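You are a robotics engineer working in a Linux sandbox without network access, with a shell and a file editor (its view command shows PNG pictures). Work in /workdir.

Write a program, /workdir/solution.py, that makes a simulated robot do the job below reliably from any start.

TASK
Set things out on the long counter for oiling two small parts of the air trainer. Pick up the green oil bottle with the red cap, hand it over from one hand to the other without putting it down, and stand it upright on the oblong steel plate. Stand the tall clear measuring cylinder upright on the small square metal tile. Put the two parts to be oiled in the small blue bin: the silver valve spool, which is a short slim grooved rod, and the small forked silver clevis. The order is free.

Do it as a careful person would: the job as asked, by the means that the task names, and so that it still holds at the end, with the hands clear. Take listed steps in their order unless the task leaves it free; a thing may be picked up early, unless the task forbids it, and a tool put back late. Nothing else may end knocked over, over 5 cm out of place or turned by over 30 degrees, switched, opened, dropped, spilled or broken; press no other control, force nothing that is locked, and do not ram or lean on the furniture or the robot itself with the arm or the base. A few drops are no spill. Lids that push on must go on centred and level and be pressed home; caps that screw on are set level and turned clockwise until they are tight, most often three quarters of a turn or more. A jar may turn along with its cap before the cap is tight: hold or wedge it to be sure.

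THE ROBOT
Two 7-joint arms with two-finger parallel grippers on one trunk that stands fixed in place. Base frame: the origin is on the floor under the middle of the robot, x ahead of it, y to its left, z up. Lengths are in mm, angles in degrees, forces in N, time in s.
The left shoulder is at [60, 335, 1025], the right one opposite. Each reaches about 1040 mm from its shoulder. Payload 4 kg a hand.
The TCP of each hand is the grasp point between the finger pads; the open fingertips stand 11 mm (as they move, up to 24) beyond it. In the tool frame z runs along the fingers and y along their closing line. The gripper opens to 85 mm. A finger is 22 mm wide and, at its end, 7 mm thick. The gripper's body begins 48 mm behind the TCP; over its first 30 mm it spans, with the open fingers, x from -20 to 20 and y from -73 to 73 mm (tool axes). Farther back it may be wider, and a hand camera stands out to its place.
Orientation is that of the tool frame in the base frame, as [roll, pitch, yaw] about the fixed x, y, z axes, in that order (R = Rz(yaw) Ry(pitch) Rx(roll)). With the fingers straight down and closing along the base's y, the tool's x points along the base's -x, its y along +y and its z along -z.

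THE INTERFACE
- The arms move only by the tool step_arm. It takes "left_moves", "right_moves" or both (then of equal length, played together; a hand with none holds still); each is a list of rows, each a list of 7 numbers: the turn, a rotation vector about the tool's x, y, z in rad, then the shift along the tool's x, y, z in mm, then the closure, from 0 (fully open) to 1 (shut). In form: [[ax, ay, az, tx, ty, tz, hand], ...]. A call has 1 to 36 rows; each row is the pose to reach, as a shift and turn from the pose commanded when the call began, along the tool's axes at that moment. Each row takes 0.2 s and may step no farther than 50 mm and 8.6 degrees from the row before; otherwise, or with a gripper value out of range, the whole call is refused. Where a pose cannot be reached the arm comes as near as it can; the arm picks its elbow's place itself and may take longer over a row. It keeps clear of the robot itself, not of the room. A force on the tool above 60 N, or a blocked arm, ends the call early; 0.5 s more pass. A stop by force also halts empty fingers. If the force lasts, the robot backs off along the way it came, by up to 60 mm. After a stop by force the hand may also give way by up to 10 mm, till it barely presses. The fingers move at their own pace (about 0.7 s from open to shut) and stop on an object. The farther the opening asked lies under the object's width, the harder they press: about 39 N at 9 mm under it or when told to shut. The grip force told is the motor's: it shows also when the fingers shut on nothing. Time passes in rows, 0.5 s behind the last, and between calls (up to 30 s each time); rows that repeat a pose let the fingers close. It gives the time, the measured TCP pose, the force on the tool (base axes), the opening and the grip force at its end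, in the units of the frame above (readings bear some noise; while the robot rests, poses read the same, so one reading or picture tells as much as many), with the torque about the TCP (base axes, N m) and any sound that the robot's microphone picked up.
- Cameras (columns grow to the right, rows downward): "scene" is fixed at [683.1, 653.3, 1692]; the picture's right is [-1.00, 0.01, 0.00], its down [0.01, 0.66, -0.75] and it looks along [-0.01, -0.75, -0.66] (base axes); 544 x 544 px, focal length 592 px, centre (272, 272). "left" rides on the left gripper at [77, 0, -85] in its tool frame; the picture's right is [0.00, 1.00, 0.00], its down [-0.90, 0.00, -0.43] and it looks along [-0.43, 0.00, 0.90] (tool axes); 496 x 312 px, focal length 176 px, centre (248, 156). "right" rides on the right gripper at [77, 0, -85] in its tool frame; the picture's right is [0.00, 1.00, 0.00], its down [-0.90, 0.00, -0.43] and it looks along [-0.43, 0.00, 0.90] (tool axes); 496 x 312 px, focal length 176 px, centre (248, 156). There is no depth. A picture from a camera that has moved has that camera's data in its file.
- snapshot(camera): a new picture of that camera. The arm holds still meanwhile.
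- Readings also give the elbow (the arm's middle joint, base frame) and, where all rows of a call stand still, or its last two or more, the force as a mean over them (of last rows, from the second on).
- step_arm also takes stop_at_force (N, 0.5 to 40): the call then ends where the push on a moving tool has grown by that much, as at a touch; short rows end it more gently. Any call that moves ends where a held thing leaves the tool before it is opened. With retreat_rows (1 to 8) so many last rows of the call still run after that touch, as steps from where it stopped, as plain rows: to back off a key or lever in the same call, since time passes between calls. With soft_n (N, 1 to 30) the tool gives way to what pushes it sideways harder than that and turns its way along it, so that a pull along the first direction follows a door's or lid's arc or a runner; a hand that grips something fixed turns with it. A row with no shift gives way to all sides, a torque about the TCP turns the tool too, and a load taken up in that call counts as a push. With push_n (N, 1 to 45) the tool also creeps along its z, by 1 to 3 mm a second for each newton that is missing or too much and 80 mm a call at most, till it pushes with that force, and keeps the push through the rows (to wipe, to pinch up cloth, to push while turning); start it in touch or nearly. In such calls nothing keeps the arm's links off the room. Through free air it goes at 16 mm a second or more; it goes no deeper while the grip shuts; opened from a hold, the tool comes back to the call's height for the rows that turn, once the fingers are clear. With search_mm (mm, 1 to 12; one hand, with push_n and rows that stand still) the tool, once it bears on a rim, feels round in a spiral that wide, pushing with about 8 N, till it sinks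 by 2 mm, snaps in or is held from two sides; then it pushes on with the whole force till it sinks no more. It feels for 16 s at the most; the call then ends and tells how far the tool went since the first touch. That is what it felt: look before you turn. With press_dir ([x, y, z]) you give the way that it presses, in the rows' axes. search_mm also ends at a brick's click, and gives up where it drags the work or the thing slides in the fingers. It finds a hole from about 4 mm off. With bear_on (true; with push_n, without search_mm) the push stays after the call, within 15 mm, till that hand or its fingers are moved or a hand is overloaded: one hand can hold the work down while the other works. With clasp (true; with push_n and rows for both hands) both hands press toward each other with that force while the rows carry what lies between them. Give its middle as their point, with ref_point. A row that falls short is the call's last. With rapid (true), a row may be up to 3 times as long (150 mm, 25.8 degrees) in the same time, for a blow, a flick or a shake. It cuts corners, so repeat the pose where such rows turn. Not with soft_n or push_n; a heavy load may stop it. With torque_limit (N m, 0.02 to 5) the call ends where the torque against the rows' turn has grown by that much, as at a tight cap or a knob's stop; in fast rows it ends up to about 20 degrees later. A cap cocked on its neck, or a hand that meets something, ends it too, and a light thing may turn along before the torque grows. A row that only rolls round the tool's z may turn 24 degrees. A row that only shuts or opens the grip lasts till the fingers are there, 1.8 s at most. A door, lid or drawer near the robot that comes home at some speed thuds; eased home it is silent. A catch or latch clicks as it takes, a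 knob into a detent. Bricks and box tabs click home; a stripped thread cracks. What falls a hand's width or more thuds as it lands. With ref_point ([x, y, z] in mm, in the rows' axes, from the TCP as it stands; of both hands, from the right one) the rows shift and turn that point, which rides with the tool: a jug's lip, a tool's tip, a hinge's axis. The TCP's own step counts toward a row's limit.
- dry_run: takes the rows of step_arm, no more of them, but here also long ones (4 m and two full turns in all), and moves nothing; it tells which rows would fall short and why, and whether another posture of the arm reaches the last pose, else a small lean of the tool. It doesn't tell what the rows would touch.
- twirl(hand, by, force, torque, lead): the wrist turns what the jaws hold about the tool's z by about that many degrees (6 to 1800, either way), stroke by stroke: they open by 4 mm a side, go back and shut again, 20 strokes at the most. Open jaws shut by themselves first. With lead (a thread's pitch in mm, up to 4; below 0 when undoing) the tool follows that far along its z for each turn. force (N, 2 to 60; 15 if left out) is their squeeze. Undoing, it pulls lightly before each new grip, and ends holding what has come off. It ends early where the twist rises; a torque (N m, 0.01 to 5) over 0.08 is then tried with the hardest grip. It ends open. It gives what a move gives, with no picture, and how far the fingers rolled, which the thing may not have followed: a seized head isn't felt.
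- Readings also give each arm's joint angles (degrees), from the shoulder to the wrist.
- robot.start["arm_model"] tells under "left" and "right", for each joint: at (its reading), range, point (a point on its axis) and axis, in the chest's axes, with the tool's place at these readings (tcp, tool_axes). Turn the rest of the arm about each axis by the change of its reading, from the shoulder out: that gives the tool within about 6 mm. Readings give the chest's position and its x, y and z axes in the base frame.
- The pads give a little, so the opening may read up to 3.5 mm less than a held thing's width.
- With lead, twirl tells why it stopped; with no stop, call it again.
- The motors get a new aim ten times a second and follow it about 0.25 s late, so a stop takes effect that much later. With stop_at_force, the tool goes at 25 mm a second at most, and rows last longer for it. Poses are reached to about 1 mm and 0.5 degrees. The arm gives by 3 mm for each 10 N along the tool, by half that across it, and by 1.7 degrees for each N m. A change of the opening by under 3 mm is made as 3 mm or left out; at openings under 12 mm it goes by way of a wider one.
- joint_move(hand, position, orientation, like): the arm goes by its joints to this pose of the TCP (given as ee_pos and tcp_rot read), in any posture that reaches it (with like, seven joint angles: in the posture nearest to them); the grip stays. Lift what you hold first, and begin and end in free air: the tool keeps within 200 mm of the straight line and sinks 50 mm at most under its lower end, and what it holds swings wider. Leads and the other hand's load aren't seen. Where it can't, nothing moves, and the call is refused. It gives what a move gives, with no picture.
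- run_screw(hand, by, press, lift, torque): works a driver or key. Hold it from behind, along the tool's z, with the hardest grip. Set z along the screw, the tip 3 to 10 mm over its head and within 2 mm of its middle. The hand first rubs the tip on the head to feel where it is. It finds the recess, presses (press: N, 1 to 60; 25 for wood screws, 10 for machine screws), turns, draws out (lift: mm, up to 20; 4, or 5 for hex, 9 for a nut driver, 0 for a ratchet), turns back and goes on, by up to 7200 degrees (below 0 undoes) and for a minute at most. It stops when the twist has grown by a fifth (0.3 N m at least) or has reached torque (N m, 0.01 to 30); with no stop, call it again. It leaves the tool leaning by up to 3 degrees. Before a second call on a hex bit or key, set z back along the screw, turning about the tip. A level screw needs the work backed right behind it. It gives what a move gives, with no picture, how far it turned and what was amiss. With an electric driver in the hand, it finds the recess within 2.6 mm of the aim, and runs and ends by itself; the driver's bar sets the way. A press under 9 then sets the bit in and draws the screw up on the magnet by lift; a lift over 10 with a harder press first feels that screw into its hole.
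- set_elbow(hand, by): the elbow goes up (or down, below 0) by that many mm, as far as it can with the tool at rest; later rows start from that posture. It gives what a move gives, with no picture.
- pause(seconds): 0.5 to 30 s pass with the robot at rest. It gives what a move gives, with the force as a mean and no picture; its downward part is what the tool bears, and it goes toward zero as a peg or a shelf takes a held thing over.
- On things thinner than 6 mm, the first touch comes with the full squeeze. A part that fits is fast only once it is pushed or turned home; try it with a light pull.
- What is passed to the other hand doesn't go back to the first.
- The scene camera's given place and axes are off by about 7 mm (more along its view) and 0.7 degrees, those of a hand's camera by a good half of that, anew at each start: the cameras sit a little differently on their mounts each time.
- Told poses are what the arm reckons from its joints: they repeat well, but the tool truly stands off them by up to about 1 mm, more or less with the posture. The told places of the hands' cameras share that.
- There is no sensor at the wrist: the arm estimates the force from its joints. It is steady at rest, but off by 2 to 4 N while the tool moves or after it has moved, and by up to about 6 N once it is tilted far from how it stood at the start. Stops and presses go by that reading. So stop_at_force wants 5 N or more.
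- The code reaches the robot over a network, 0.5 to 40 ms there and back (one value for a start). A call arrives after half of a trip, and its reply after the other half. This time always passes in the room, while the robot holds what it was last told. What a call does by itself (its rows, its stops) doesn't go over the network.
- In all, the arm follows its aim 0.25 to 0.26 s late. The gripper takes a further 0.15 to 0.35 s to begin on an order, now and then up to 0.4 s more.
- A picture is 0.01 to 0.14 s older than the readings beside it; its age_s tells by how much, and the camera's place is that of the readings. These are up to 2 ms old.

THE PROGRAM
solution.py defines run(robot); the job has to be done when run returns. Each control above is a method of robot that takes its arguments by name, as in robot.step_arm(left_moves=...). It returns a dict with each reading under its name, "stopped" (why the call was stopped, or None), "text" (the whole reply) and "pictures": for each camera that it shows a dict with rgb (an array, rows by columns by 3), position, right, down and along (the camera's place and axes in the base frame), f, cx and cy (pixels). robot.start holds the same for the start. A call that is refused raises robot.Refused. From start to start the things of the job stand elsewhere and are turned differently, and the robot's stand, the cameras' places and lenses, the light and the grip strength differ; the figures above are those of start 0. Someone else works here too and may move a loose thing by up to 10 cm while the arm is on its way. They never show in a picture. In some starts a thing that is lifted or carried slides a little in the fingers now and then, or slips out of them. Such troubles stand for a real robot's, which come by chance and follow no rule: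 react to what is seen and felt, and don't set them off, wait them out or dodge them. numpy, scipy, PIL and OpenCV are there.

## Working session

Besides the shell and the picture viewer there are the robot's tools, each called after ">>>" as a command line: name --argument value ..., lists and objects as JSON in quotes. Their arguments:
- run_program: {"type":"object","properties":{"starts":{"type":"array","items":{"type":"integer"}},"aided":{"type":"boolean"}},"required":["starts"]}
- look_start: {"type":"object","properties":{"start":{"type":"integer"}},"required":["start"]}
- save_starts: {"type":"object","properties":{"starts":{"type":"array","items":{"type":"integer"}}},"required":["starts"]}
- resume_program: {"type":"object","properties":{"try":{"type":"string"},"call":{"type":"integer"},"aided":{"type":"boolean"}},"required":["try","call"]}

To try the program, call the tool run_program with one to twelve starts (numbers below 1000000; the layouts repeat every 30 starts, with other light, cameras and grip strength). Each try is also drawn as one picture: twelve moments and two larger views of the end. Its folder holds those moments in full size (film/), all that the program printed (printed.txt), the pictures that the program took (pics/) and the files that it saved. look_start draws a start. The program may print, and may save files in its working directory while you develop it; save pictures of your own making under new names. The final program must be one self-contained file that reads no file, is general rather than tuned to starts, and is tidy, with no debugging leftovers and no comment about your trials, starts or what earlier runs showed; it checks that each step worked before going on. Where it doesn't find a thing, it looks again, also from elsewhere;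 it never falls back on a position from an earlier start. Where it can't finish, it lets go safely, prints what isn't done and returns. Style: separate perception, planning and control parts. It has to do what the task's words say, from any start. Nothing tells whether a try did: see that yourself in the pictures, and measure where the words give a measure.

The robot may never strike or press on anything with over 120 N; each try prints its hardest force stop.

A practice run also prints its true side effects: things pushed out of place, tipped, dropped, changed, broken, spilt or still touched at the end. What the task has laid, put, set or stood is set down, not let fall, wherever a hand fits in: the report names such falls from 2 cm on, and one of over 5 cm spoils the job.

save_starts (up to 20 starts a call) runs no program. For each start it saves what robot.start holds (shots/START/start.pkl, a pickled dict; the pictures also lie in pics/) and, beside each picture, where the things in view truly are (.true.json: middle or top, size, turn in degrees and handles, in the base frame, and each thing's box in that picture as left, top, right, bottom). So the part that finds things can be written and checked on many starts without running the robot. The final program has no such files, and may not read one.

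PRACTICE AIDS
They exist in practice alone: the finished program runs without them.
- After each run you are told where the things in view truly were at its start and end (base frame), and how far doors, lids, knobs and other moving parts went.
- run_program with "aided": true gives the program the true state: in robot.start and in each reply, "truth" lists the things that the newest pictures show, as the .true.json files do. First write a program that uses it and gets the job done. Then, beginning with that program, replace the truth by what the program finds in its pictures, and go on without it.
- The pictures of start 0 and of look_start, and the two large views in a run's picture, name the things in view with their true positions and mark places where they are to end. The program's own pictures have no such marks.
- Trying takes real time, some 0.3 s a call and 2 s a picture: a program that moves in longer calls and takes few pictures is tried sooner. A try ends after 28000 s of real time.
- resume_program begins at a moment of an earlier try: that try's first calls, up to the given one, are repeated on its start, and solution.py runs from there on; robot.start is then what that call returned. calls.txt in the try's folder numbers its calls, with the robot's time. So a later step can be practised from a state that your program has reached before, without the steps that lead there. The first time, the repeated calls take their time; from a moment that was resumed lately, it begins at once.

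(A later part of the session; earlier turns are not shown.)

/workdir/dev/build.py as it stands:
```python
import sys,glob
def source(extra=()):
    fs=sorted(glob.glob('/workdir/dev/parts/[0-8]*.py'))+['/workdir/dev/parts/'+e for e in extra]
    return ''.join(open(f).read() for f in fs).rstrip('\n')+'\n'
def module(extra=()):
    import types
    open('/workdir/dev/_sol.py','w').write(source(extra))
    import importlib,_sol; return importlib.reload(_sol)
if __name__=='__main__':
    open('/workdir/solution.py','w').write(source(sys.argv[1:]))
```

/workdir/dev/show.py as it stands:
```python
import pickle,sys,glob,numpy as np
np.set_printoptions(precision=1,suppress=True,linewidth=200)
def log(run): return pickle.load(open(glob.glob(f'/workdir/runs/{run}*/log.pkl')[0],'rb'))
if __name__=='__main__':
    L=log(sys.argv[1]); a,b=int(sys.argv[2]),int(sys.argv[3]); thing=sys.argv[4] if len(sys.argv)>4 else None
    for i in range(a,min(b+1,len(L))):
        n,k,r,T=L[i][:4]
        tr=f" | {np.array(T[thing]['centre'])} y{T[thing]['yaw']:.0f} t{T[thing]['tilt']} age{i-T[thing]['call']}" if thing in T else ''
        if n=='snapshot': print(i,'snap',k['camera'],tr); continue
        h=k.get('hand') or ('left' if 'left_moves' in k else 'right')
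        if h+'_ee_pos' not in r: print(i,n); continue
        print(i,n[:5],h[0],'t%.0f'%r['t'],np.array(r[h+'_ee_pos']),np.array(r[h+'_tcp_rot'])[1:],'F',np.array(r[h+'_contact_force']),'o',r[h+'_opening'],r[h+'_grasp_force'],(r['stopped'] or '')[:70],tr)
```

```bash
cd /workdir/dev; cat parts/20_planning.py
```

```text
# --------------------------------------------------------------------------
# Planning: the arms
# --------------------------------------------------------------------------

PAD_HALF_WIDTH = 11.0
ARM_WEIGHTS = (18.2, 20.4, 11.1)  # the arm's weight as shared out to its elbow, wrist and TCP
WRIST_BALLS = np.array(
    [(0, y, -68, 20) for y in (-12, 12)]
    + [(0, y, -90, 22) for y in (-20, 20)]
    + [(-40, y, z, 15) for y in (-8, 8) for z in (-95, -110)]
    + [(84, 0, -99, 21), (55, 0, -115, 10)]
    + [(62, y, -154, 24) for y in (-30, 0, 30)]
    + [(0, 0, z, 41) for z in (-135, -170, -205, -240)]
    + [(0, 0, -275, 54), (0, 0, -310, 64)], float)


def fingertip(opening):
    """How far the fingertips stand beyond the TCP; they swing out as they shut."""
    return np.sqrt(57.0 ** 2 - (opening / 2 - 5) ** 2) - 32


def pad_balls(opening):
    tip = fingertip(opening)
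    return np.array([(x, side * (opening / 2 + 3.5), tip - back, 3.5) for side in (-1, 1)
                     for x in (-7.5, 0, 7.5) for back in (3.5, 13, 24, 34)])


def hand_balls(opening):
    """Balls (x, y, z, radius) round the hand behind its pads, in the tool frame."""
    half, out = opening / 2, fingertip(opening) - fingertip(FULL_OPENING)
    links = [(10, half + 7, out - 35), (5, half + 22, out - 41), (5, 0.8 * half + 31, out - 63),
             (5, 0.5 * half + 43, 1.5 * out - 84), (10, half / 2 + 12, out / 2 - 53)]
    fingers = [(sx * x, sy * y, z, 10) for x, y, z in links for sx in (-1, 1) for sy in (-1, 1)]
    return np.vstack([fingers, WRIST_BALLS])


def carried(balls, position, axes):
    """Balls of the tool frame at one or more poses of the tool."""
    centres = position[..., None, :] + balls[:, :3] @ np.swapaxes(axes, -1, -2)
    return np.concatenate([centres, np.broadcast_to(balls[:, 3:], centres.shape[:-1] + (1,))], -1)


class Arm:
    """Kinematics of one arm, with its elbow kept up."""

    def __init__(self, model, chest):
        self.at = np.array(model["at"])
        self.limits = np.array(model["range"])
        self.points = np.array(model["point"]) + chest
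        self.axes = unit(np.array(model["axis"]))
        self.tcp = np.array(model["tcp"]) + chest
        self.tool = np.array(model["tool_axes"]).T
        tcp, self.stretched_tool, points, axes = self.forward(np.zeros(7))
        self.signs = np.sign(axes[:, 1] + axes[:, 2])
        self.shoulder = np.array([*points[0, :2], points[1, 2]])
        self.upper, self.fore, self.hand = np.diff([*points[[1, 3, 5], 2], tcp[2]])

    def forward(self, joints):
        """The tool's position and axes, and each joint's point and axis."""
        turn, shift = np.eye(3), np.zeros(joints.shape[:-1] + (3,))
        points, axes = [], []
        for i, (point, axis) in enumerate(zip(self.points, self.axes)):
            points.append(turn @ point + shift)
            axes.append(np.broadcast_to(turn @ axis, shift.shape))
            turn = turn @ turn_about(axis, joints[..., i] - self.at[i])
            shift = points[-1] - turn @ point
        return turn @ self.tcp + shift, turn @ self.tool, np.stack(points, -2), np.stack(axes, -2)

    def inverse(self, pose, flip=False):
        """Joint angles for poses (NaN out of reach); flip takes the other wrist posture."""
        axes = tool_axes(pose[..., 3], pose[..., 4])
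        wrist = pose[..., :3] - self.hand * axes[..., 2] - self.shoulder
        cosine = (length(wrist) ** 2 - self.upper ** 2 - self.fore ** 2) / (2 * self.upper * self.fore)
        elbow = np.arccos(np.where(abs(cosine) < 1, cosine, np.nan))
        lean = np.arctan2(length(wrist[..., :2]), wrist[..., 2]) - np.arctan2(
            self.fore * np.sin(elbow), self.upper + self.fore * np.cos(elbow))
        pan, lean, elbow = heading_of(wrist), np.degrees(lean), np.degrees(elbow)
        m = turn_about((0, 1, 0), -lean - elbow) @ turn_about(UP, -pan) @ axes @ self.stretched_tool.T
        s = np.where((m[..., 0, 2] < 0) != flip, -1.0, 1.0)
        twist, bend, roll = np.degrees([np.arctan2(s * m[..., 1, 2], s * m[..., 0, 2]),
                                        s * np.arccos(np.clip(m[..., 2, 2], -1, 1)),
                                        np.arctan2(s * m[..., 2, 1], -s * m[..., 2, 0])])
        return np.stack([pan, lean, 0 * pan, elbow, twist, bend, roll], -1) * self.signs

    def slack(self, joints):
        """Degrees left to each joint's end, a stretched elbow counting as one."""
        slack = np.minimum(joints - self.limits[:, 0], self.limits[:, 1] - joints)
        slack[..., 3] = np.minimum(slack[..., 3], joints[..., 3] - 12)
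        return np.nan_to_num(slack, nan=-1.0)

    def follow(self, joints, poses):
        """The postures that step_arm runs through along rows of poses: it turns the joints least."""
        track = []
        joints = np.broadcast_to(joints, (len(poses), 7))
        for pose in poses.transpose(1, 0, 2):
            for _ in range(2):
                position, axes, points, hinges = self.forward(joints)
                turn = np.cross(axes, tool_axes(pose[:, 3], pose[:, 4]), axis=1).sum(-1) / 2
                error = np.hstack([(pose[:, :3] - position) / 300, turn])
                rates = np.concatenate([np.cross(hinges, position[:, None] - points) / 300, hinges], -1)
                pull = np.linalg.solve(rates.transpose(0, 2, 1) @ rates + 1e-4 * np.eye(6), error[..., None])
                joints = joints + np.clip(np.degrees(rates @ pull)[..., 0], -20, 20)
            track.append(joints)
        return np.stack(track, 1)

    def moment(self, joints, weight):
        """The moment (N m) of the arm and its load about the shoulder."""
        position, _, points, _ = self.forward(joints)
        elbow, wrist, tcp = (length((p - self.shoulder)[..., :2]) / 1000
                             for p in (points[..., 3, :], points[..., 5, :], position))
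        return ARM_WEIGHTS[0] * elbow + ARM_WEIGHTS[1] * wrist + (ARM_WEIGHTS[2] + weight) * tcp

    def balls(self, joints, opening, load=None):
        """Balls round the arm, and round the pads with their load, in the base frame."""
        position, axes, points, _ = self.forward(joints)
        links = [points[..., a, :] + share * (points[..., b, :] - points[..., a, :])
                 for a, b, count in ((0, 1, 2), (1, 3, 7), (3, 5, 6))
                 for share in np.arange(count) / count]
        links = np.stack(links, -2)
        links = np.concatenate([links, np.full(links.shape[:-1] + (1,), 62.0)], -1)
        ends = pad_balls(opening) if load is None else np.vstack([pad_balls(opening), load.balls])
        return (np.concatenate([links, carried(hand_balls(opening), position, axes)], -2),
                carried(ends, position, axes))


# --------------------------------------------------------------------------
# Planning: free space and paths
# --------------------------------------------------------------------------

TRAVEL_MARGIN = 18.0
HAUL_MARGIN = 12.0
LEAST_MARGIN = 2.5
AMPLE_MARGIN = 35.0
LEAST_SLACK = 5.0
EASY_MOMENT = 31.0
MOST_MOMENT = 34.0
PATH_TRIES = 1500
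CARRY_HEIGHTS = (50.0, 75.0, 115.0, 200.0)
SAFE_FROM_EDGE = WORK_AREA[0][0] + 120
FURNITURE = [("post", (-10, 0, 0, 0, 0, 60, 0, 2000)), ("bench end", (1100, -1330, 0, 500, 500, 0, 0, 2000))]
UNSEEN_THINGS = (900, 0, 0, 520, 1000, 0, 0, COUNTER + 182)


def prisms_of(thing):
    """Upright prisms (x, y, yaw, half length, half width, rounding, foot, top) round a thing."""
    (x, y), (a, b) = thing.centre[:2], thing.size[:2] / 2
    if thing.name == "bottle" and thing.standing:
        return [(x, y, 0, 0, 0, r, thing.foot, thing.foot + h) for r, h in ((a, 138), (25, 146), (15, 170))]
    if thing.standing:
        return [(x, y, 0, 0, 0, a, thing.foot, thing.top)]
    if thing.name == "bin":
        wall = (a - BIN_INSIDE) / 2
        return [(*(thing.centre + (a - wall) * level(yaw))[:2], yaw, wall, a, 0, thing.foot, thing.top)
                for yaw in thing.yaw + np.arange(0, 360, 90)]
    return [(x, y, thing.yaw, a, b, 0, thing.foot, thing.top)]


def prism_gap(balls, prism):
    x, y, yaw, a, b, rounding, foot, top = prism
    c, s, _ = level(yaw)
    dx, dy = balls[..., 0] - x, balls[..., 1] - y
    u, v = abs(c * dx + s * dy) - a, abs(c * dy - s * dx) - b
    side = np.hypot(np.maximum(u, 0), np.maximum(v, 0)) + np.minimum(np.maximum(u, v), 0) - rounding
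    over = np.maximum(balls[..., 2] - top, foot - balls[..., 2])
    gap = np.hypot(np.maximum(side, 0), np.maximum(over, 0)) + np.minimum(np.maximum(side, over), 0)
    return (gap - balls[..., 3]).min(-1)


def ball_gap(these, those):
    a, b = these[..., :3], those[..., :3]
    squares = (a ** 2).sum(-1)[..., :, None] + (b ** 2).sum(-1)[..., None, :] - 2 * a @ np.swapaxes(b, -1, -2)
    return (np.sqrt(np.maximum(squares, 0)) - these[..., :, None, 3] - those[..., None, :, 3]).min((-1, -2))


def between(start, goal, step, turn=4.0):
    """Poses at even steps of at most so many mm and degrees, up to the goal."""
    count = max(1, int(np.ceil(max(length((goal - start)[:3]) / step, length((goal - start)[3:]) / turn))))
    return np.linspace(start, goal, count + 1)[1:]


class Space:
    """What one arm has to keep clear of: the counter, the things, the furniture, the other arm."""

    def __init__(self, arm, things, other=None, blind=False):
        self.arm = arm
        self.things = things
        self.other = other
        self.prisms = [(thing.name, prism) for thing in things.values() for prism in prisms_of(thing)] + FURNITURE
        self.prisms.append(("trainer", (TRAINER_FRONT + 500, trainer_side(things) + 500, 0, 500, 500, 0, 0, 2000)))
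        if blind:
            self.prisms.append(("unseen", UNSEEN_THINGS))

    def outward(self, place):
        return heading_of(place[..., :3] - self.arm.shoulder)

    def clearance(self, joints, opening, load=None, touch=()):
        """The least gap in each posture. The pads and their load may meet what touch names."""
        body, ends = self.arm.balls(joints, opening, load)
        whole = np.concatenate([body, ends], -2)
        above = (body if "counter" in touch else whole)[..., 2:, :]
        gaps = [(above[..., 2] - above[..., 3]).min(-1) - COUNTER]
        gaps += [prism_gap(body if name in touch else whole, prism) for name, prism in self.prisms]
        if self.other is not None:
            gaps.append(ball_gap(whole, self.other))
        return np.min(gaps, 0)

    def ground_gap(self, places, but=()):
        """How far places lie from the nearest thing, seen from above."""
        gaps = [thing.gap_to(places) for name, thing in self.things.items() if name not in but]
        return np.min(gaps + [np.full(places.shape[:-1], 1000.0)], 0)

    def rate(self, poses, opening, load=None, touch=(), ample=AMPLE_MARGIN):
        """How roomy and easy each row of poses is, at its worst; -inf where it can't be done."""
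        joints = self.arm.inverse(poses)
        slack = self.arm.slack(joints)
        moment = self.arm.moment(np.nan_to_num(joints), WEIGHTS[load.name] if load else 0.0)
        able = (slack.min((-1, -2)) > LEAST_SLACK) & (moment.max(-1) < MOST_MOMENT)
        scores = np.full(len(poses), -np.inf)
        if able.any():
            joints = joints[able]
            gap = self.clearance(joints, opening, load, touch).min(-1)
            strain = 0.6 * np.maximum(22 - slack[able], 0).sum(-1) + 8 * np.maximum(moment[able] - EASY_MOMENT, 0)
            strain += 5 * abs(np.sin(np.radians(joints[..., 4])) * np.sin(np.radians(joints[..., 5])))
            room = AMPLE_MARGIN * (2 * np.sqrt(np.clip(gap / ample, 0, 1)) - 1)
            scores[able] = np.where(gap > LEAST_MARGIN, room - strain.max(-1), -np.inf)
        return scores

    def spare_room(self, joints, opening, load, margin):
        """The room to spare along tracks of postures; near a tight end less than the margin is asked."""
        gaps, track = self.clearance(joints, opening, load), self.arm.forward(joints)[0]
        asked = [gaps[..., end] - 1.5 + 0.15 * np.maximum(length(track - track[..., end, :]) - 80, 0)
                 for end in (slice(1), slice(-1, None))]
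        return (gaps - np.minimum(np.minimum(*asked), margin)).min(-1)

    def way_points(self, start, goal):
        """Poses above, beside and nearer the shoulder than both ends of a move and its middle."""
        poses = []
        for pose in pose_of(*self.arm.forward(np.array([start, (start + goal) / 2, goal]))[:2]):
            point, heading, pitch, outward = pose[:3], pose[3], pose[4], self.outward(pose)
            for rise, back in product((0, 50, 110, 180, 250), (0, 90, 220)):
                place = point + rise * UP - back * level(outward)
                poses.append([*place, heading, pitch])
                if rise > 100:
                    poses.append([*place, outward, np.clip(pitch, 20, 55)])
            for rise, back, pan in product((30, 160), (60, 220), (-18, 18)):
                spoke = turn_about(UP, pan) @ (point - self.arm.shoulder - back * level(outward))
                poses.append([*(self.arm.shoulder + spoke + rise * UP), heading + pan, pitch])
        return np.array(poses)

    def passable(self, a, b, opening):
        """Whether the straight joint move from a to b is free, and is one that joint_move accepts."""
        shares = np.linspace(0, 1, 4 + int(abs(b - a).max() / 1.5))[:, None]
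        joints = a + shares * (b - a)
        track = self.arm.forward(joints)[0]
        stray = length(track - track[0] - shares * (track[-1] - track[0])).max()
        sag = min(track[0, 2], track[-1, 2]) - track[:, 2].min()
        return stray < 130 and sag < 35 and self.spare_room(joints, opening, None, TRAVEL_MARGIN) > 0

    def path(self, start, pose, opening, barred=()):
        """For an empty hand: poses with their postures, joined by free joint moves; None without a way."""
        goal = self.arm.inverse(pose)
        if self.arm.slack(goal).min() < 1:
            return None
        vias = self.way_points(start, goal)
        poses = np.vstack([pose, pose, vias, vias])
        nodes = np.vstack([start, goal, self.arm.inverse(vias), self.arm.inverse(vias, flip=True)])
        keep = (self.arm.slack(nodes).min(-1) > LEAST_SLACK) & (abs(nodes[:, 4]) < 125)
        keep[keep] = self.clearance(nodes[keep], opening) > TRAVEL_MARGIN
        keep[:2] = True
        poses, nodes = poses[keep], nodes[keep]
        position = self.arm.forward(nodes)[0]
        costs = 60 + length(position - position[:, None]) + 2 * abs(nodes - nodes[:, None]).max(-1)
        for joints in barred:
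            costs[0, abs(nodes - joints).max(-1) < 3] = 0
        checked = set()
        for _ in range(PATH_TRIES):
            total, before = dijkstra(costs, indices=0, return_predecessors=True)
            if np.isinf(total[1]):
                return None
            route = [1]
            while route[0] != 0:
                route.insert(0, before[route[0]])
            for i, j in zip(route, route[1:]):
                if (i, j) not in checked and not self.passable(nodes[i], nodes[j], opening):
< truncated lines 285-420 >
... endwise else axes[0]
    return Grip(name, width, centre @ axes, axis, -0.25 * abs(85 - pitch) - 10 * endwise)


def backed_off(poses, distance):
    back = -distance * tool_axes(poses[..., 3], poses[..., 4])[..., 2]
    return poses + np.concatenate([back, 0 * back[..., :2]], -1)


def raised(poses, height):
    return poses + np.array([0, 0, height, 0, 0])


@dataclass
class Choice:
    """A rated way to take or leave a thing. A take may name a receiver, or a place other than the goal."""

    score: float = -np.inf
    hand: str = None
    grip: Grip = None
    pose: np.ndarray = None
    receiver: "Choice" = None
    aside: Thing = None

    def __bool__(self):
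        return bool(np.isfinite(self.score))


def best(choices):
    return max(choices, key=lambda choice: choice.score, default=Choice())


def jointly(*scores):
    """The score of steps that all have to work: mostly that of the worst."""
    return min(scores) + 0.1 * (np.mean(scores) - min(scores)) if np.isfinite(min(scores)) else -np.inf


def in_place(name, things, slack=1.0):
    """Whether a thing is seen to rest well on or in its goal."""
    thing, goal = things.get(name), things.get(GOALS[name])
    if thing is None or goal is None:
        return False
    offset = abs((thing.centre - goal.centre) @ turn_about(UP, goal.yaw))[:2]
    if name in PARTS:
        return offset.max() < BIN_INSIDE and thing.centre[2] < goal.top
    allowed = 10 * slack + np.array([PLATE_LEEWAY * (name == "bottle"), 0])
    return thing.standing and support_of(thing, things) == goal.name and (offset < allowed).all()


@dataclass
class Planner:
    """Chooses hands, grips and poses. Once the bottle is handed over, only its keeper takes it."""

    arms: dict
    things: dict
    keeper: str = None
    failures: tuple = ()

    def having(self, *things):
        return replace(self, things={**self.things, **{thing.name: thing for thing in things}})

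    def space(self, hand, without=None, other=None):
        return Space(self.arms[hand], {n: t for n, t in self.things.items() if n != without}, other)

    def hands_for(self, name):
        return (self.keeper,) if name == "bottle" and self.keeper else HANDS

    def shunned(self, hand, poses):
        """A penalty for poses like those that have failed before."""
        return sum(25.0 * (length(np.concatenate([(poses - pose)[..., :3], wrap((poses - pose)[..., 3:])], -1)) < 20)
                   for failed_hand, pose in self.failures if failed_hand == hand)

    def choose(self, hand, grip, thing, poses, merits=0.0, other=None):
        """The best of some poses at a thing, for coming or going empty and for rising or sinking with it."""
        space, touch = self.space(hand, thing.name, other), ("counter", support_of(thing, self.things))
        empty = np.stack([backed_off(poses, share * APPROACH) for share in (0, 0.3, 0.65, 1)], 1)
        loaded = np.stack([poses, raised(poses, LIFT * (other is None))], 1)
        scores = self.space(hand, thing.name).rate(loaded, grip.width, grip, touch)
        able = np.isfinite(scores)
        if able.any():
            scores[able] = np.minimum(scores[able], space.rate(empty[able], grip.opening, touch=touch))
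        scores += grip.merit + merits - self.shunned(hand, poses)
        return Choice(scores.max(), hand, grip, poses[scores.argmax()])

    # Ways to take and to leave things

    def stand(self, hand, grip, thing, heading=None, other=None):
        """The best pose at which a grip meets an upright vessel, near a heading if one is given."""
        headings = self.space(hand).outward(thing.centre) + np.arange(-90, 91, 7.5)
        merits = 0.0 if heading is None else -0.12 * abs(wrap(headings - heading))
        return self.choose(hand, grip, thing, grip.poses(thing.centre, headings, grip.upright_pitch), merits, other)

    def on_goal(self, name, along=0.0):
        goal = self.things[GOALS[name]]
        return upright(name, goal.centre + along * goal.axis, goal.top)

    def onto_goal(self, hand, grip, heading=None):
        """The best pose for standing a vessel on its goal; on the plate a little nearer if that is far."""
        choices = [self.stand(hand, grip, self.on_goal(grip.name), heading)]
        if grip.name == "bottle" and choices[0].score < 5:
            plate = self.things["plate"]
            nearer = np.sign((self.arms[hand].shoulder - plate.centre) @ plate.axis)
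            for along in (PLATE_LEEWAY / 2, PLATE_LEEWAY):
                choice = self.stand(hand, grip, self.on_goal("bottle", nearer * along), heading)
                choices.append(replace(choice, score=choice.score - 0.3 * along))
        return best(choices)

    def into_bin(self, hand, grip, heading=None):
        """The best pose at which to let a part go in the bin: low, and leaving room for the other."""
        box = self.things["bin"]
        alone = not any(in_place(name, self.things) for name in PARTS if name != grip.name)
        pitches = (90, 75, 60) if grip.endwise else (np.degrees(np.arctan2(abs(grip.axis[0]), abs(grip.axis[2]))),)
        options, merits = [], []
        for turn, pitch, aside, ahead in product(range(0, 360, 45), pitches, range(-24, 25, 8), (0, 14)):
            along, across = level(box.yaw + turn + np.array([0, 90]))
            if not (grip.endwise and ahead):
                shift = aside * along if grip.endwise else aside * across + ahead * along
                pose = grip.poses(box.centre + shift, box.yaw + turn, pitch)
                pose[2] = box.seat + grip.hang(pitch)
                options.append(pose)
                merits.append(0.7 * alone * min(abs(aside), 16))
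        options = np.array(options)
        merits = merits - self.shunned(hand, options)
        if heading is not None:
            outward = self.space(hand).outward(box.centre)
            merits = merits - 0.08 * abs(wrap(options[:, 3] - outward) - wrap(heading - outward))
        choice = Choice()
        for drop in (0, 6, 11, 16, 24):
            if choice.score < AMPLE_MARGIN - 1.5 * drop:
                rows = np.stack([raised(options, height) for height in (drop, 25, 45, OVER_BIN)], 1)
                scores = self.space(hand, grip.name).rate(rows, grip.width + 6, grip, ("counter",), 8.0)
                scores += merits - 1.5 * drop
                choice = best([choice, Choice(scores.max(), hand, grip, rows[scores.argmax(), 0])])
        return choice

    def put_aside(self, hand, grip, pose):
        """The nearest pose at which a load can be left on bare counter."""
        space = self.space(hand)
        pitch = grip.upright_pitch if grip.name in PROFILES else pose[4]
        radius = (SIZES[grip.name][0] + 1) / 2
        choice = Choice()
        for distance, direction in [(0, 0), *product((30, 60, 100, 160), range(0, 360, 45))]:
            place = pose[:3] + tool_axes(pose[3], pose[4]) @ grip.centre + distance * level(direction)
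            place[2] = COUNTER + SIZES[grip.name][2] / 2
            bare = space.ground_gap(place) > radius + min(distance / 2, 15)
            if bare and place[0] > min(pose[0] - 10, SAFE_FROM_EDGE) and choice.score < 25 - 0.5 * distance:
                headings = np.append(pose[3], space.outward(place) + np.arange(-60, 61, 20))
                merits = -0.5 * distance - 0.3 * np.minimum(abs(wrap(headings - pose[3])), 60)
                poses = grip.poses(place, headings, pitch)
                choice = best([choice, self.choose(hand, grip, Thing(grip.name, place, UP), poses, merits)])
        return choice

    # Whole transfers

    def part_transfer(self, name):
        part, plans = self.things[name], []
        for hand in HANDS:
            takes = []
            for endwise, pitch in product((False, True), (90, 80, 70, 60, 50, 42)):
                grip = part_grip(name, endwise, pitch)
                poses = grip.poses(part.centre, part.yaw + 90 * endwise + np.array([0, 180]), pitch)
                takes.append(self.choose(hand, grip, part, poses))
            for take in sorted(filter(None, takes), key=lambda choice: -choice.score)[:3]:
                if take.score > best(plans).score - 3:
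                    leave = self.into_bin(hand, take.grip)
                    plans.append(replace(take, score=jointly(take.score, 10 + leave.score)))
        return best(plans)

    def vessel_transfer(self, name, aside=None):
        """One hand moves a standing vessel onto its goal, or to a place aside."""
        plans = []
        for hand, pitch in product(self.hands_for(name), (10, 18, 25, 32)):
            grip = vessel_grip(name, HIGH_GRIPS[name], pitch)
            take = self.stand(hand, grip, self.things[name])
            if take:
                leave = self.stand(hand, grip, aside) if aside else self.onto_goal(hand, grip)
                plans.append(replace(take, score=jointly(take.score, leave.score), aside=aside))
        return best(plans)

    def bottle_transfer(self):
        """One hand takes the bottle high or low; the other takes it over there where it is free."""
        high = [vessel_grip("bottle", HIGH_GRIPS["bottle"], pitch) for pitch in (8, 15, 22)]
        low = [vessel_grip("bottle", LOW_GRIP, pitch) for pitch in (10, 15, 20)]
        plans = []
        for giver, (first, second) in product(HANDS, ((high, low), (low, high))):
            take = best(self.stand(giver, grip, self.things["bottle"]) for grip in first)
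            if take:
                leave = best(self.onto_goal(OTHER[giver], grip) for grip in second)
                plans.append(replace(take, score=jointly(take.score, leave.score), receiver=leave))
        return best(plans)

    def righting(self, name):
        """One hand takes a lying vessel from above, to stand it up nearby."""
        vessel, plans = self.things[name], []
        for hand, height, pitch in product(self.hands_for(name), (80, 60, 100), (4, 12, 20)):
            grip = vessel_grip(name, height, pitch)
            poses = grip.poses(vessel.centre, [vessel.yaw], pitch + 90)
            take = self.choose(hand, grip, vessel, poses, -0.2 * abs(height - 80))
            plans.append(replace(take, aside=vessel))
        return best(plans)

    def transfer(self, name):
        if name in PARTS:
            return self.part_transfer(name)
        if not self.things[name].standing:
            return self.righting(name)
        return self.bottle_transfer() if name == "bottle" and not self.keeper else self.vessel_transfer(name)

    def meeting(self, take):
        """The pose in which the giver offers the bottle: low, over bare counter and on its way."""
        giver, receiver = take, take.receiver
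        places = grid(np.arange(520.0, 821, 60), np.arange(-420, 241, 60), (0, 60, 140)).reshape(-1, 3)
        costs = 0.25 * places[:, 2] + 0.03 * sum(length((places - side.pose[:3])[:, :2]) for side in (giver, receiver))
        costs += 0.6 * np.clip(60 - self.space(giver.hand, "bottle").ground_gap(places), 0, 40)
        places[:, 2] += COUNTER + CARRY_HEIGHTS[0] + SIZES["bottle"][2] / 2
        sides = []
        for side in (giver, receiver):
            headings = (-1 if side.hand == "left" else 1) * np.array([20, 35, 50, 65, 80])
            poses = side.grip.poses(places[:, None], headings + np.zeros((len(places), 1)), side.grip.upright_pitch)
            rows = np.stack([poses, backed_off(poses, APPROACH)], -2).reshape(-1, 2, 5)
            space = self.space(side.hand, "bottle")
            scores = np.minimum(space.rate(rows, FULL_OPENING), space.rate(rows[:, :1], side.grip.width, side.grip))
            sides.append((poses, scores.reshape(poses.shape[:2]) - self.shunned(side.hand, poses)))
        (gives, give_scores), (takes, take_scores) = sides
        scores = np.minimum(give_scores[:, :, None], take_scores[:, None, :]) - costs[:, None, None]
        scores -= 0.4 * np.maximum(110 - abs(gives[:, :, None, 3] - takes[:, None, :, 3]), 0)
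        for index in np.argsort(-scores, axis=None)[:80]:
            place, i, j = np.unravel_index(index, scores.shape)
            if np.isfinite(scores[place, i, j]):
                pair = [np.vstack(self.arms[hand].balls(self.arms[hand].inverse(pose), FULL_OPENING))
                        for hand, pose in ((giver.hand, gives[place, i]), (receiver.hand, takes[place, j]))]
                if ball_gap(*pair) > 10:
                    return Choice(scores[place, i, j], giver.hand, giver.grip, gives[place, i])
        return Choice()

    # The order

    def best_order(self, names):
        """The open transfers as choices, in the order whose worst step is best."""
        known = {}

        def steps(order):
            for i, name in enumerate(order):
                moved = tuple(sorted(set(order[:i]) & set(PROFILES)))
                if (name, moved) not in known:
                    known[name, moved] = self.having(*map(self.on_goal, moved)).transfer(name)
                yield name, known[name, moved]

        def rating(order):
            scores = np.maximum([choice.score for _, choice in steps(order)], -1000)
            rolls_about = set(PARTS) <= set(order) and order.index("spool") < order.index("clevis")
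            return scores.mean() + min(scores.min(), 20) - 3 * rolls_about

        return dict(steps(max(permutations(names), key=rating)))

    def making_way(self, name):
        """A vessel's move to a free place after which a transfer that can't be done now can be done."""
        plans = []
        places = grid(np.arange(530.0, 831, 75), np.arange(-490, 211, 70), [COUNTER]).reshape(-1, 3)
        for vessel in (self.things[other] for other in PROFILES if other in self.things):
            out_of_reach = upright(vessel.name, (5000, 0), COUNTER)
            if not vessel.standing or not (vessel.name == name or self.having(out_of_reach).transfer(name)):
                continue
            free = places[self.space("left", vessel.name).ground_gap(places) > 65]
            for place in free[np.argsort(length(free - vessel.centre))]:
                after = self.having(upright(vessel.name, place, COUNTER))
                score = after.transfer(name).score
                if score > best(plans).score and GOALS[vessel.name] in self.things:
                    move = self.vessel_transfer(vessel.name, after.things[vessel.name])
                    plans.append(replace(move, score=min(move.score, score, after.transfer(vessel.name).score)))
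                if best(plans).score > 12:
                    break
        return best(plans)

    def next_take(self, names):
        """What to take next, and how."""
        steps = self.best_order(names)
        for name, choice in steps.items():
            if not choice and not self.transfer(name):
                move = self.making_way(name)
                if move:
                    return move
        return next(filter(None, map(self.transfer, steps)), Choice())
```

```bash
cd /workdir/dev; cat parts/30_control.py parts/90_truth.py; cat t_plan.py data.py
```

```text
# --------------------------------------------------------------------------
# Control: moving the robot
# --------------------------------------------------------------------------

SQUEEZE = 11.0
TOUCH_FORCE = 6.0


class Setback(Exception):
    """A step didn't work out; the job looks again and plans anew."""


class Body:
    """The two arms: their readings, their loads and their elementary moves."""

    def __init__(self, robot):
        self.robot = robot
        self.reading = robot.start
        chest = np.array(robot.start["chest position"])
        self.arms = {hand: Arm(robot.start["arm_model"][hand], chest) for hand in HANDS}
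        self.closure = dict.fromkeys(HANDS, 0.0)
        self.held = dict.fromkeys(HANDS)

    def joints(self, hand):
        return np.array(self.reading[f"{hand}_joint angles"])

    def opening(self, hand):
        return self.reading[f"{hand}_opening"]

    def force(self, hand):
        return np.array(self.reading[f"{hand}_contact_force"])

    def tool(self, hand):
        axes = Rotation.from_euler("xyz", self.reading[f"{hand}_tcp_rot"], degrees=True).as_matrix()
        return np.array(self.reading[f"{hand}_ee_pos"]), axes

    def pose(self, hand):
        position, axes = self.tool(hand)
        return np.array([*position, heading_of(axes[:, 1]) + 90, np.degrees(np.arctan2(-axes[2, 2], axes[2, 0]))])

    def load(self, hand):
        return self.held[hand].balls() if self.held[hand] else None

    def balls(self, hand, loaded=True):
        load = self.load(hand) if loaded else None
        return np.vstack(self.arms[hand].balls(self.joints(hand), self.opening(hand), load))

    def feels_held(self, hand):
        grip = self.held[hand]
        return grip is not None and -6 < self.opening(hand) - grip.width < 5

    def call(self, control, **arguments):
        """Runs a control and gives the reason why it stopped early, if it did."""
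        try:
            self.reading = control(**arguments)
        except self.robot.Refused as refusal:
            raise Setback(f"a move was refused: {refusal}") from refusal
        return self.reading["stopped"]

    def rows(self, hand, position, axes, step):
        here, frame = self.tool(hand)
        turn = Rotation.from_matrix(frame.T @ axes).as_rotvec()
        shift = (position - here) @ frame
        count = int(np.clip(np.ceil(max(length(shift) / step, np.degrees(length(turn)) / 4)), 1, 36))
        return [[*(turn * k / count), *(shift * k / count), self.closure[hand]] for k in range(1, count + 1)]

    def step(self, hand, rows, **options):
        rows = [[float(value) for value in row] for row in rows]
        return self.call(self.robot.step_arm, **{f"{hand}_moves": rows}, **options)

    def glide(self, hand, pose, step=12.0, feel=None):
        """Moves the tool straight to a pose; with feel, only until it meets that force."""
        rows = self.rows(hand, pose[:3], tool_axes(pose[3], pose[4]), step)
        return self.step(hand, rows, **({"stop_at_force": feel} if feel else {}))

    def swing(self, hand, pose, joints):
        return self.call(self.robot.joint_move, hand=hand, position=pose[:3].tolist(), like=joints.tolist(),
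                         orientation=[180.0, float(pose[4] - 90), float(wrap(pose[3]))])

    def set_opening(self, hand, opening):
        closure = float(np.clip(1 - opening / FULL_OPENING, 0, 1))
        if closure != self.closure[hand]:
            self.closure[hand] = closure
            self.step(hand, [[0, 0, 0, 0, 0, 0, closure]] * 3)


# --------------------------------------------------------------------------
# Control: the job
# --------------------------------------------------------------------------

SURVEY = {
    "left": ((430, 150, 1250, 0, 65), (620, 120, 1230, -10, 50), (560, 10, 1210, -65, 62)),
    "right": ((430, -430, 1250, 0, 65), (620, -470, 1230, -10, 50), (580, -230, 1210, 65, 62)),
}


class Job:
    """Does the four transfers, looking before and checking after each step."""

    def __init__(self, robot):
        self.body = Body(robot)
        self.eyes = Eyes()
        self.things = {}

    # Looking

    def snap(self, camera):
        picture = self.body.robot.snapshot(camera=camera)["pictures"][camera]
        balls = np.vstack([self.body.balls(hand, loaded=False) for hand in HANDS])
        return self.eyes.view(camera, picture, self.body.tool(camera) if camera in HANDS else None, balls)

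    def snap_all(self):
        return [self.snap(camera) for camera in ("scene", *HANDS)]

    def survey(self):
        views = []
        for hand in HANDS:
            for pose in SURVEY[hand]:
                self.travel(hand, np.array(pose, float), blind=True)
                views.append(self.snap(hand))
            self.travel(hand, PARKED[hand], blind=True)
        views += self.snap_all()
        self.things = self.eyes.survey(views)

    def look(self, *names):
        views = self.snap_all()
        for hand in HANDS:
            if self.body.held[hand]:
                self.body.held[hand] = self.eyes.in_hand(self.body.held[hand], self.body.tool(hand), views)
        self.things.update(self.eyes.update(views, self.things, names))

    # Moving

    @property
    def planner(self):
        return Planner(self.body.arms, self.things)

    def check(self, hand, stopped):
        """Raises a setback if a move was cut short or the hand has lost its load."""
        grip = self.body.held[hand]
        if grip and not self.body.feels_held(hand):
            self.body.held[hand] = None
            raise Setback(f"the {grip.name} left the {hand} hand")
        if stopped:
            raise Setback(f"the {hand} hand {stopped}")

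    def travel(self, hand, pose, blind=False):
        body = self.body
        space = Space(body.arms[hand], self.things, body.balls(OTHER[hand]), blind)
        path = space.path(body.joints(hand), pose, body.opening(hand), body.load(hand))
        if path is None:
            raise Setback(f"the {hand} hand has no free way")
        for via, joints in path:
            self.check(hand, body.swing(hand, via, joints))

    def glide(self, hand, pose, step=12.0):
        self.check(hand, self.body.glide(hand, pose, step))

    def park(self, hand):
        if length(self.body.pose(hand) - PARKED[hand]) > 10:
            self.travel(hand, PARKED[hand])

    def shut_on(self, hand, grip):
        self.body.set_opening(hand, grip.width + 5)
        self.body.set_opening(hand, grip.width - SQUEEZE)
        self.body.held[hand] = grip
        self.check(hand, None)

    def let_go(self, hand, opening, away):
        self.body.held[hand] = None
        self.body.set_opening(hand, opening)
        self.glide(hand, away(self.body.pose(hand)))

    def lower(self, hand, pose):
        """Sinks the load to its resting pose, and on until the surface is felt."""
        stopped = self.body.glide(hand, raised(pose, 9), 4.0, TOUCH_FORCE)
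        if not stopped:
            stopped = self.body.glide(hand, raised(pose, -12), 1.0, TOUCH_FORCE)
        self.check(hand, None)
        return stopped

    # Skills

    def take(self, choice):
        hand, grip = choice.hand, choice.grip
        self.park(OTHER[hand])
        self.body.set_opening(hand, grip.opening)
        self.travel(hand, backed_off(choice.pose, APPROACH))
        planned, pose = self.things[grip.name], choice.pose
        for distance in (35, 0):
            self.look(grip.name)
            thing = self.things[grip.name]
            turn = 0 if thing.standing else wrap(thing.yaw - planned.yaw, 180)
            if length(thing.centre - planned.centre) > 10 or abs(turn) > 12:
                self.glide(hand, backed_off(pose, APPROACH))
                raise Setback(f"the {grip.name} has moved")
            pose = grip.poses(thing.centre, choice.pose[3] + turn, choice.pose[4])
            self.glide(hand, backed_off(pose, distance), 8.0)
        self.shut_on(hand, grip)
        del self.things[grip.name]
        self.glide(hand, raised(pose, HOVER), 7.0)

    def hand_over(self, giver, wanted):
        receiver = OTHER[giver]
        give, take = next(self.planner.meetings(giver, self.body.held[giver], wanted))
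        self.body.set_opening(receiver, FULL_OPENING)
        self.travel(giver, give)
        self.travel(receiver, backed_off(take, APPROACH))
        self.look()
        bottle = self.body.held[giver].thing_at(*self.body.tool(giver))
        take = wanted.poses(bottle.centre, take[3], take[4])
        self.glide(receiver, backed_off(take, 55))
        self.glide(receiver, take, 8.0)
        self.shut_on(receiver, wanted)
        self.let_go(giver, FULL_OPENING, lambda pose: backed_off(pose, APPROACH))
        self.check(receiver, None)
        self.park(giver)

    def stand(self, hand):
        name = self.body.held[hand].name
        for _ in range(3):
            self.look(GOALS[name])
            target = self.planner.on_goal(name)
            choice = self.planner.stand(hand, self.body.held[hand], target)
            if not choice:
                raise Setback(f"the {name} can't be stood on the {GOALS[name]}")
            if length(self.body.pose(hand)[:3] - raised(choice.pose, HOVER)[:3]) < 12:
                break
            self.travel(hand, raised(choice.pose, HOVER))
        self.glide(hand, raised(choice.pose, HOVER - 5), 5.0)
        self.lower(hand, choice.pose)
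        self.things[name] = target
        self.let_go(hand, choice.grip.opening, lambda pose: backed_off(pose, APPROACH))
        self.look(name)

    def put_in_bin(self, hand):
        grip = self.body.held[hand]
        for _ in range(3):
            self.look("bin")
            choice = self.planner.into_bin(hand, self.body.held[hand])
            if not choice:
                raise Setback(f"the {grip.name} can't be put in the bin")
            if length((self.body.pose(hand) - raised(choice.pose, 75))[:4]) < 12:
                break
            self.travel(hand, raised(choice.pose, 75))
        self.glide(hand, raised(choice.pose, 60), 8.0)
        self.body.glide(hand, raised(choice.pose, 1), 3.0, TOUCH_FORCE)
        self.things[grip.name] = grip.thing_at(*self.body.tool(hand))
        self.let_go(hand, grip.width + 6, lambda pose: raised(pose, 75))
        self.look(grip.name)

    def transfer(self, name):
        choice = self.planner.transfer(name)
        if not choice:
            raise Setback(f"no way to move the {name}")
        self.take(choice)
        hand = choice.hand
        if name == "bottle":
            self.hand_over(hand, choice.receiver.grip)
            hand = OTHER[hand]
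        if name in PROFILES:
            self.stand(hand)
        else:
            self.put_in_bin(hand)

    def do(self):
        self.survey()
        todo = list(GOALS)
        for _ in range(8):
            if not todo:
                break
            name = self.planner.best_order(todo)[0][0]
            try:
                self.transfer(name)
                todo.remove(name)
            except Setback as setback:
                print(setback)
                if any(self.body.held.values()):
                    return
                self.look(*GOALS)
        for hand in HANDS:
            self.park(hand)


def run(robot):
    Job(robot).do()


# ---- development only
import pickle, sys, time
np.set_printoptions(precision=1, suppress=True, linewidth=200)
NAMES={'air tool oil can':'bottle','steel slide plate':'plate','measuring cylinder':'cylinder','polished metal tile':'tile','valve spool':'spool','rod clevis':'clevis','parts bin':'bin','power supply box':'supply','valve body':'valve'}
TRUTH={}
LOG=[]
class Proxy:
    def __init__(s,r): s.r=r; s.start=r.start; s.Refused=r.Refused; s.note(r.start); LOG.append(('start',{},r.start,dict(TRUTH)))
    def note(s,rep):
        for t in rep.get('truth',[]):
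            if t['name'] in NAMES and 'centre' in t: TRUTH[NAMES[t['name']]]={**t,'call':len(LOG)}
            if t['name']=='bin blue' and TRUTH.get('bin',{}).get('call')!=len(LOG): TRUTH['bin']={'centre':[t['top'][0],t['top'][1],t['top'][2]+22],'yaw':t['yaw'],'tilt':0,'call':len(LOG)}
    def __getattr__(s,n):
        def f(**k):
            rep=getattr(s.r,n)(**k); s.note(rep)
            LOG.append((n,k,{a:b for a,b in rep.items() if a not in('truth',)},dict(TRUTH)))
            if rep['stopped'] and 'as much as' not in rep['stopped']: print('  call',len(LOG)-1,n,rep['stopped'])
            return rep
        return f
def true_things():
    T={n:Thing(n,np.array(t['centre']),t['yaw'],n in PROFILES and t['tilt']>60) for n,t in TRUTH.items()}
    return T
class Eyes:
    def view(s,*a): return None
    def survey(s,views):
        T=true_things()
        T.setdefault('supply',resting('supply',T['spool'].centre,900,-98)); return T
    def update(s,views,things,names):
        return {n:t for n,t in true_things().items() if n in things or n in names}
    def in_hand(s,grip,tool,views):
        t=TRUTH[grip.name]; c=(np.array(t['centre'])-tool[0])@tool[1]
        if length(c-grip.centre)>3.5: print('  call',len(LOG),'in hand',grip.name,c-grip.centre,'tilt',t['tilt'],'age',len(LOG)-t['call'])
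        return replace(grip,centre=c) if len(LOG)-t['call']<4 else grip
def run(robot):
    try: Job(Proxy(robot)).do()
    finally: pickle.dump(LOG,open('log.pkl','wb'))
import build,truth,time,sys,numpy as np
S=build.module(); np.set_printoptions(precision=0,suppress=True,linewidth=200)
def setup(s):
    d,seen=truth.load(s); T={}
    for n,t in seen.items():
        if n in truth.NAMES and 'centre' in t: T[truth.NAMES[n]]=S.Thing(truth.NAMES[n],np.array(t['centre'],float),S.UP if truth.NAMES[n] in S.PROFILES else S.level(float(t['yaw'])))
    if 'bin' not in T and 'bin blue' in seen: T['bin']=S.Thing('bin',np.array([*seen['bin blue']['top'][:2],925.]),S.level(float(seen['bin blue']['yaw'])))
    sp=T['spool'].centre
    T['supply']=S.Thing('supply',np.array([*sp[:2],937.5]),S.level(-98.))
    T.setdefault('valve',S.Thing('valve',np.array([sp[0],sp[1]-800,918]),S.level(-90.)))
    return {h:S.Arm(d['arm_model'][h],np.array(d['chest position'])) for h in S.HANDS},T
def one(s):
    arms,T=setup(s); P=S.Planner(arms,T); todo=list(S.GOALS); out=f'{s}: '; t0=time.time()
    parked={h:np.vstack(arms[h].balls(arms[h].inverse(S.PARKED[h]),85)) for h in S.HANDS}
    def haul(h,g,a,b,sup):
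        sp=P.space(h,g.name,parked[S.OTHER[h]]); q=arms[h].inverse(a); t=time.time(); r=sp.haul(q,a,b,g,sup)
        if r is None: return ' NOHAUL'
        tr=np.vstack([S.between(x,y,15) for x,y in zip(r,r[1:])]); Q=arms[h].follow(q,tr[None])[0]
        return ' [%.0fmm z%.0f j3 %.0f]'%(S.length(np.diff(r[:,:3],axis=0)).sum(),r[2,2]-g.hang(b[4])-900,Q[-1,2])
    while todo:
        c=P.next_take(todo)
        if not c: out+=' STUCK '+str(todo); break
        n=c.grip.name; h=c.hand; g=c.grip; out+=f' | {n[:3]} {h[0]} {c.score:.0f}'; a=S.raised(c.pose,50 if n in S.PROFILES else 28)
        if c.aside: l=P.stand(h,g,c.aside); out+=' ASIDE %s'%c.aside.centre[:2]+haul(h,g,a,S.raised(l.pose,50),None); P=P.having(c.aside); continue
        if c.receiver:
            m=P.meeting(c); out+=' h%.0f meet %.0f %s'%(g.height,m.score,m.pose)+haul(h,g,a,m.pose,None)
            b=g.thing_at(m.pose[:3],S.tool_axes(*m.pose[3:])); ob=np.vstack(arms[h].balls(arms[h].inverse(m.pose),g.width)); h=S.OTHER[h]; g=c.receiver.grip
            r=P.stand(h,g,b,other=ob); out+=' rec %.0f %.0f'%(r.score,r.pose[3]); a=r.pose
        if n in S.PROFILES: l=P.onto_goal(h,g,a[3]); out+=haul(h,g,a,S.raised(l.pose,38),S.GOALS[n])
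        else: l=P.into_bin(h,g,a[3]); out+=' drop %.0f'%(l.pose[2]-903-g.hang(l.pose[4]))+haul(h,g,a,S.raised(l.pose,75),'bin')
        th=g.thing_at(l.pose[:3],S.tool_axes(*l.pose[3:]))
        if n in S.PARTS: th=S.Thing(n,np.array([*th.centre[:2],903+S.SIZES[n][2]/2]),S.level(th.yaw))
        P=P.having(th); todo.remove(n)
    return out+' %.0fs'%(time.time()-t0)
if __name__=='__main__':
    from multiprocessing import Pool
    with Pool(2) as p:
        for o in p.imap(one,[int(a) for a in sys.argv[1:]] or range(20)): print(o)
import show,numpy as np,pickle,os
from scipy.spatial.transform import Rotation as R
def truth(S,T):
    return {n:S.Thing(n,np.array(t['centre'],float),S.UP if n in S.PROFILES and t['tilt']<60 else S.level(float(t['yaw']))) for n,t in T.items()}
def views(S,run,upto=None):
    """list of (call, View, truth, reading)"""
    L=show.log(run); st=L[0][2]; chest=np.array(st['chest position'])
    arms={h:S.Arm(st['arm_model'][h],chest) for h in S.HANDS}; rd=st; out=[]
    for i,(n,k,r,T) in enumerate(L[:upto]):
        if 'left_ee_pos' in r: rd=r
        if n=='snapshot':
            balls=np.vstack([np.vstack(arms[h].balls(np.array(rd[h+'_joint angles']),rd[h+'_opening'])) for h in S.HANDS])
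            out.append((i,S.View(k['camera'],r['pictures'][k['camera']],balls),T,rd))
    return out
def calibrated(S,run,n=9,upto=None):
    V=views(S,run,upto); f=f'/tmp/cal_{run}.pkl'
    if os.path.exists(f): E=pickle.load(open(f,'rb'))
    else: E=S.calibrate([v[1] for v in V[:n]]); pickle.dump(E,open(f,'wb'))
    for v in V: v[1].remount(E[v[1].camera]); v[1].__dict__.pop('free',None)
    return V,E
def draw(S,view,things,scale=2,base=None):
    import cv2
    im=(view.rgb if base is None else base).astype('u1').copy(); im[~view.free]=im[~view.free]//2+np.array([60,0,60],'u1')
    im=cv2.resize(im,None,fx=scale,fy=scale,interpolation=cv2.INTER_CUBIC)
    for t in things:
        sh=S.SHAPES[t.name]; fr=S.frames_of(sh,t.centre,t.axis,view); seen=sh.outline(((view.position-t.centre)@fr)[None])[2][0]
        c,r,d=view.project(S.outline_points(t,view)[seen])
        for u in zip(c,r):
            x,y=((np.array(u)+.5)*scale-.5).round().astype(int)
            if 0<=x<im.shape[1] and 0<=y<im.shape[0]: cv2.circle(im,(int(x),int(y)),0 if scale<3 else 1,(255,255,0),-1)
    return im
```

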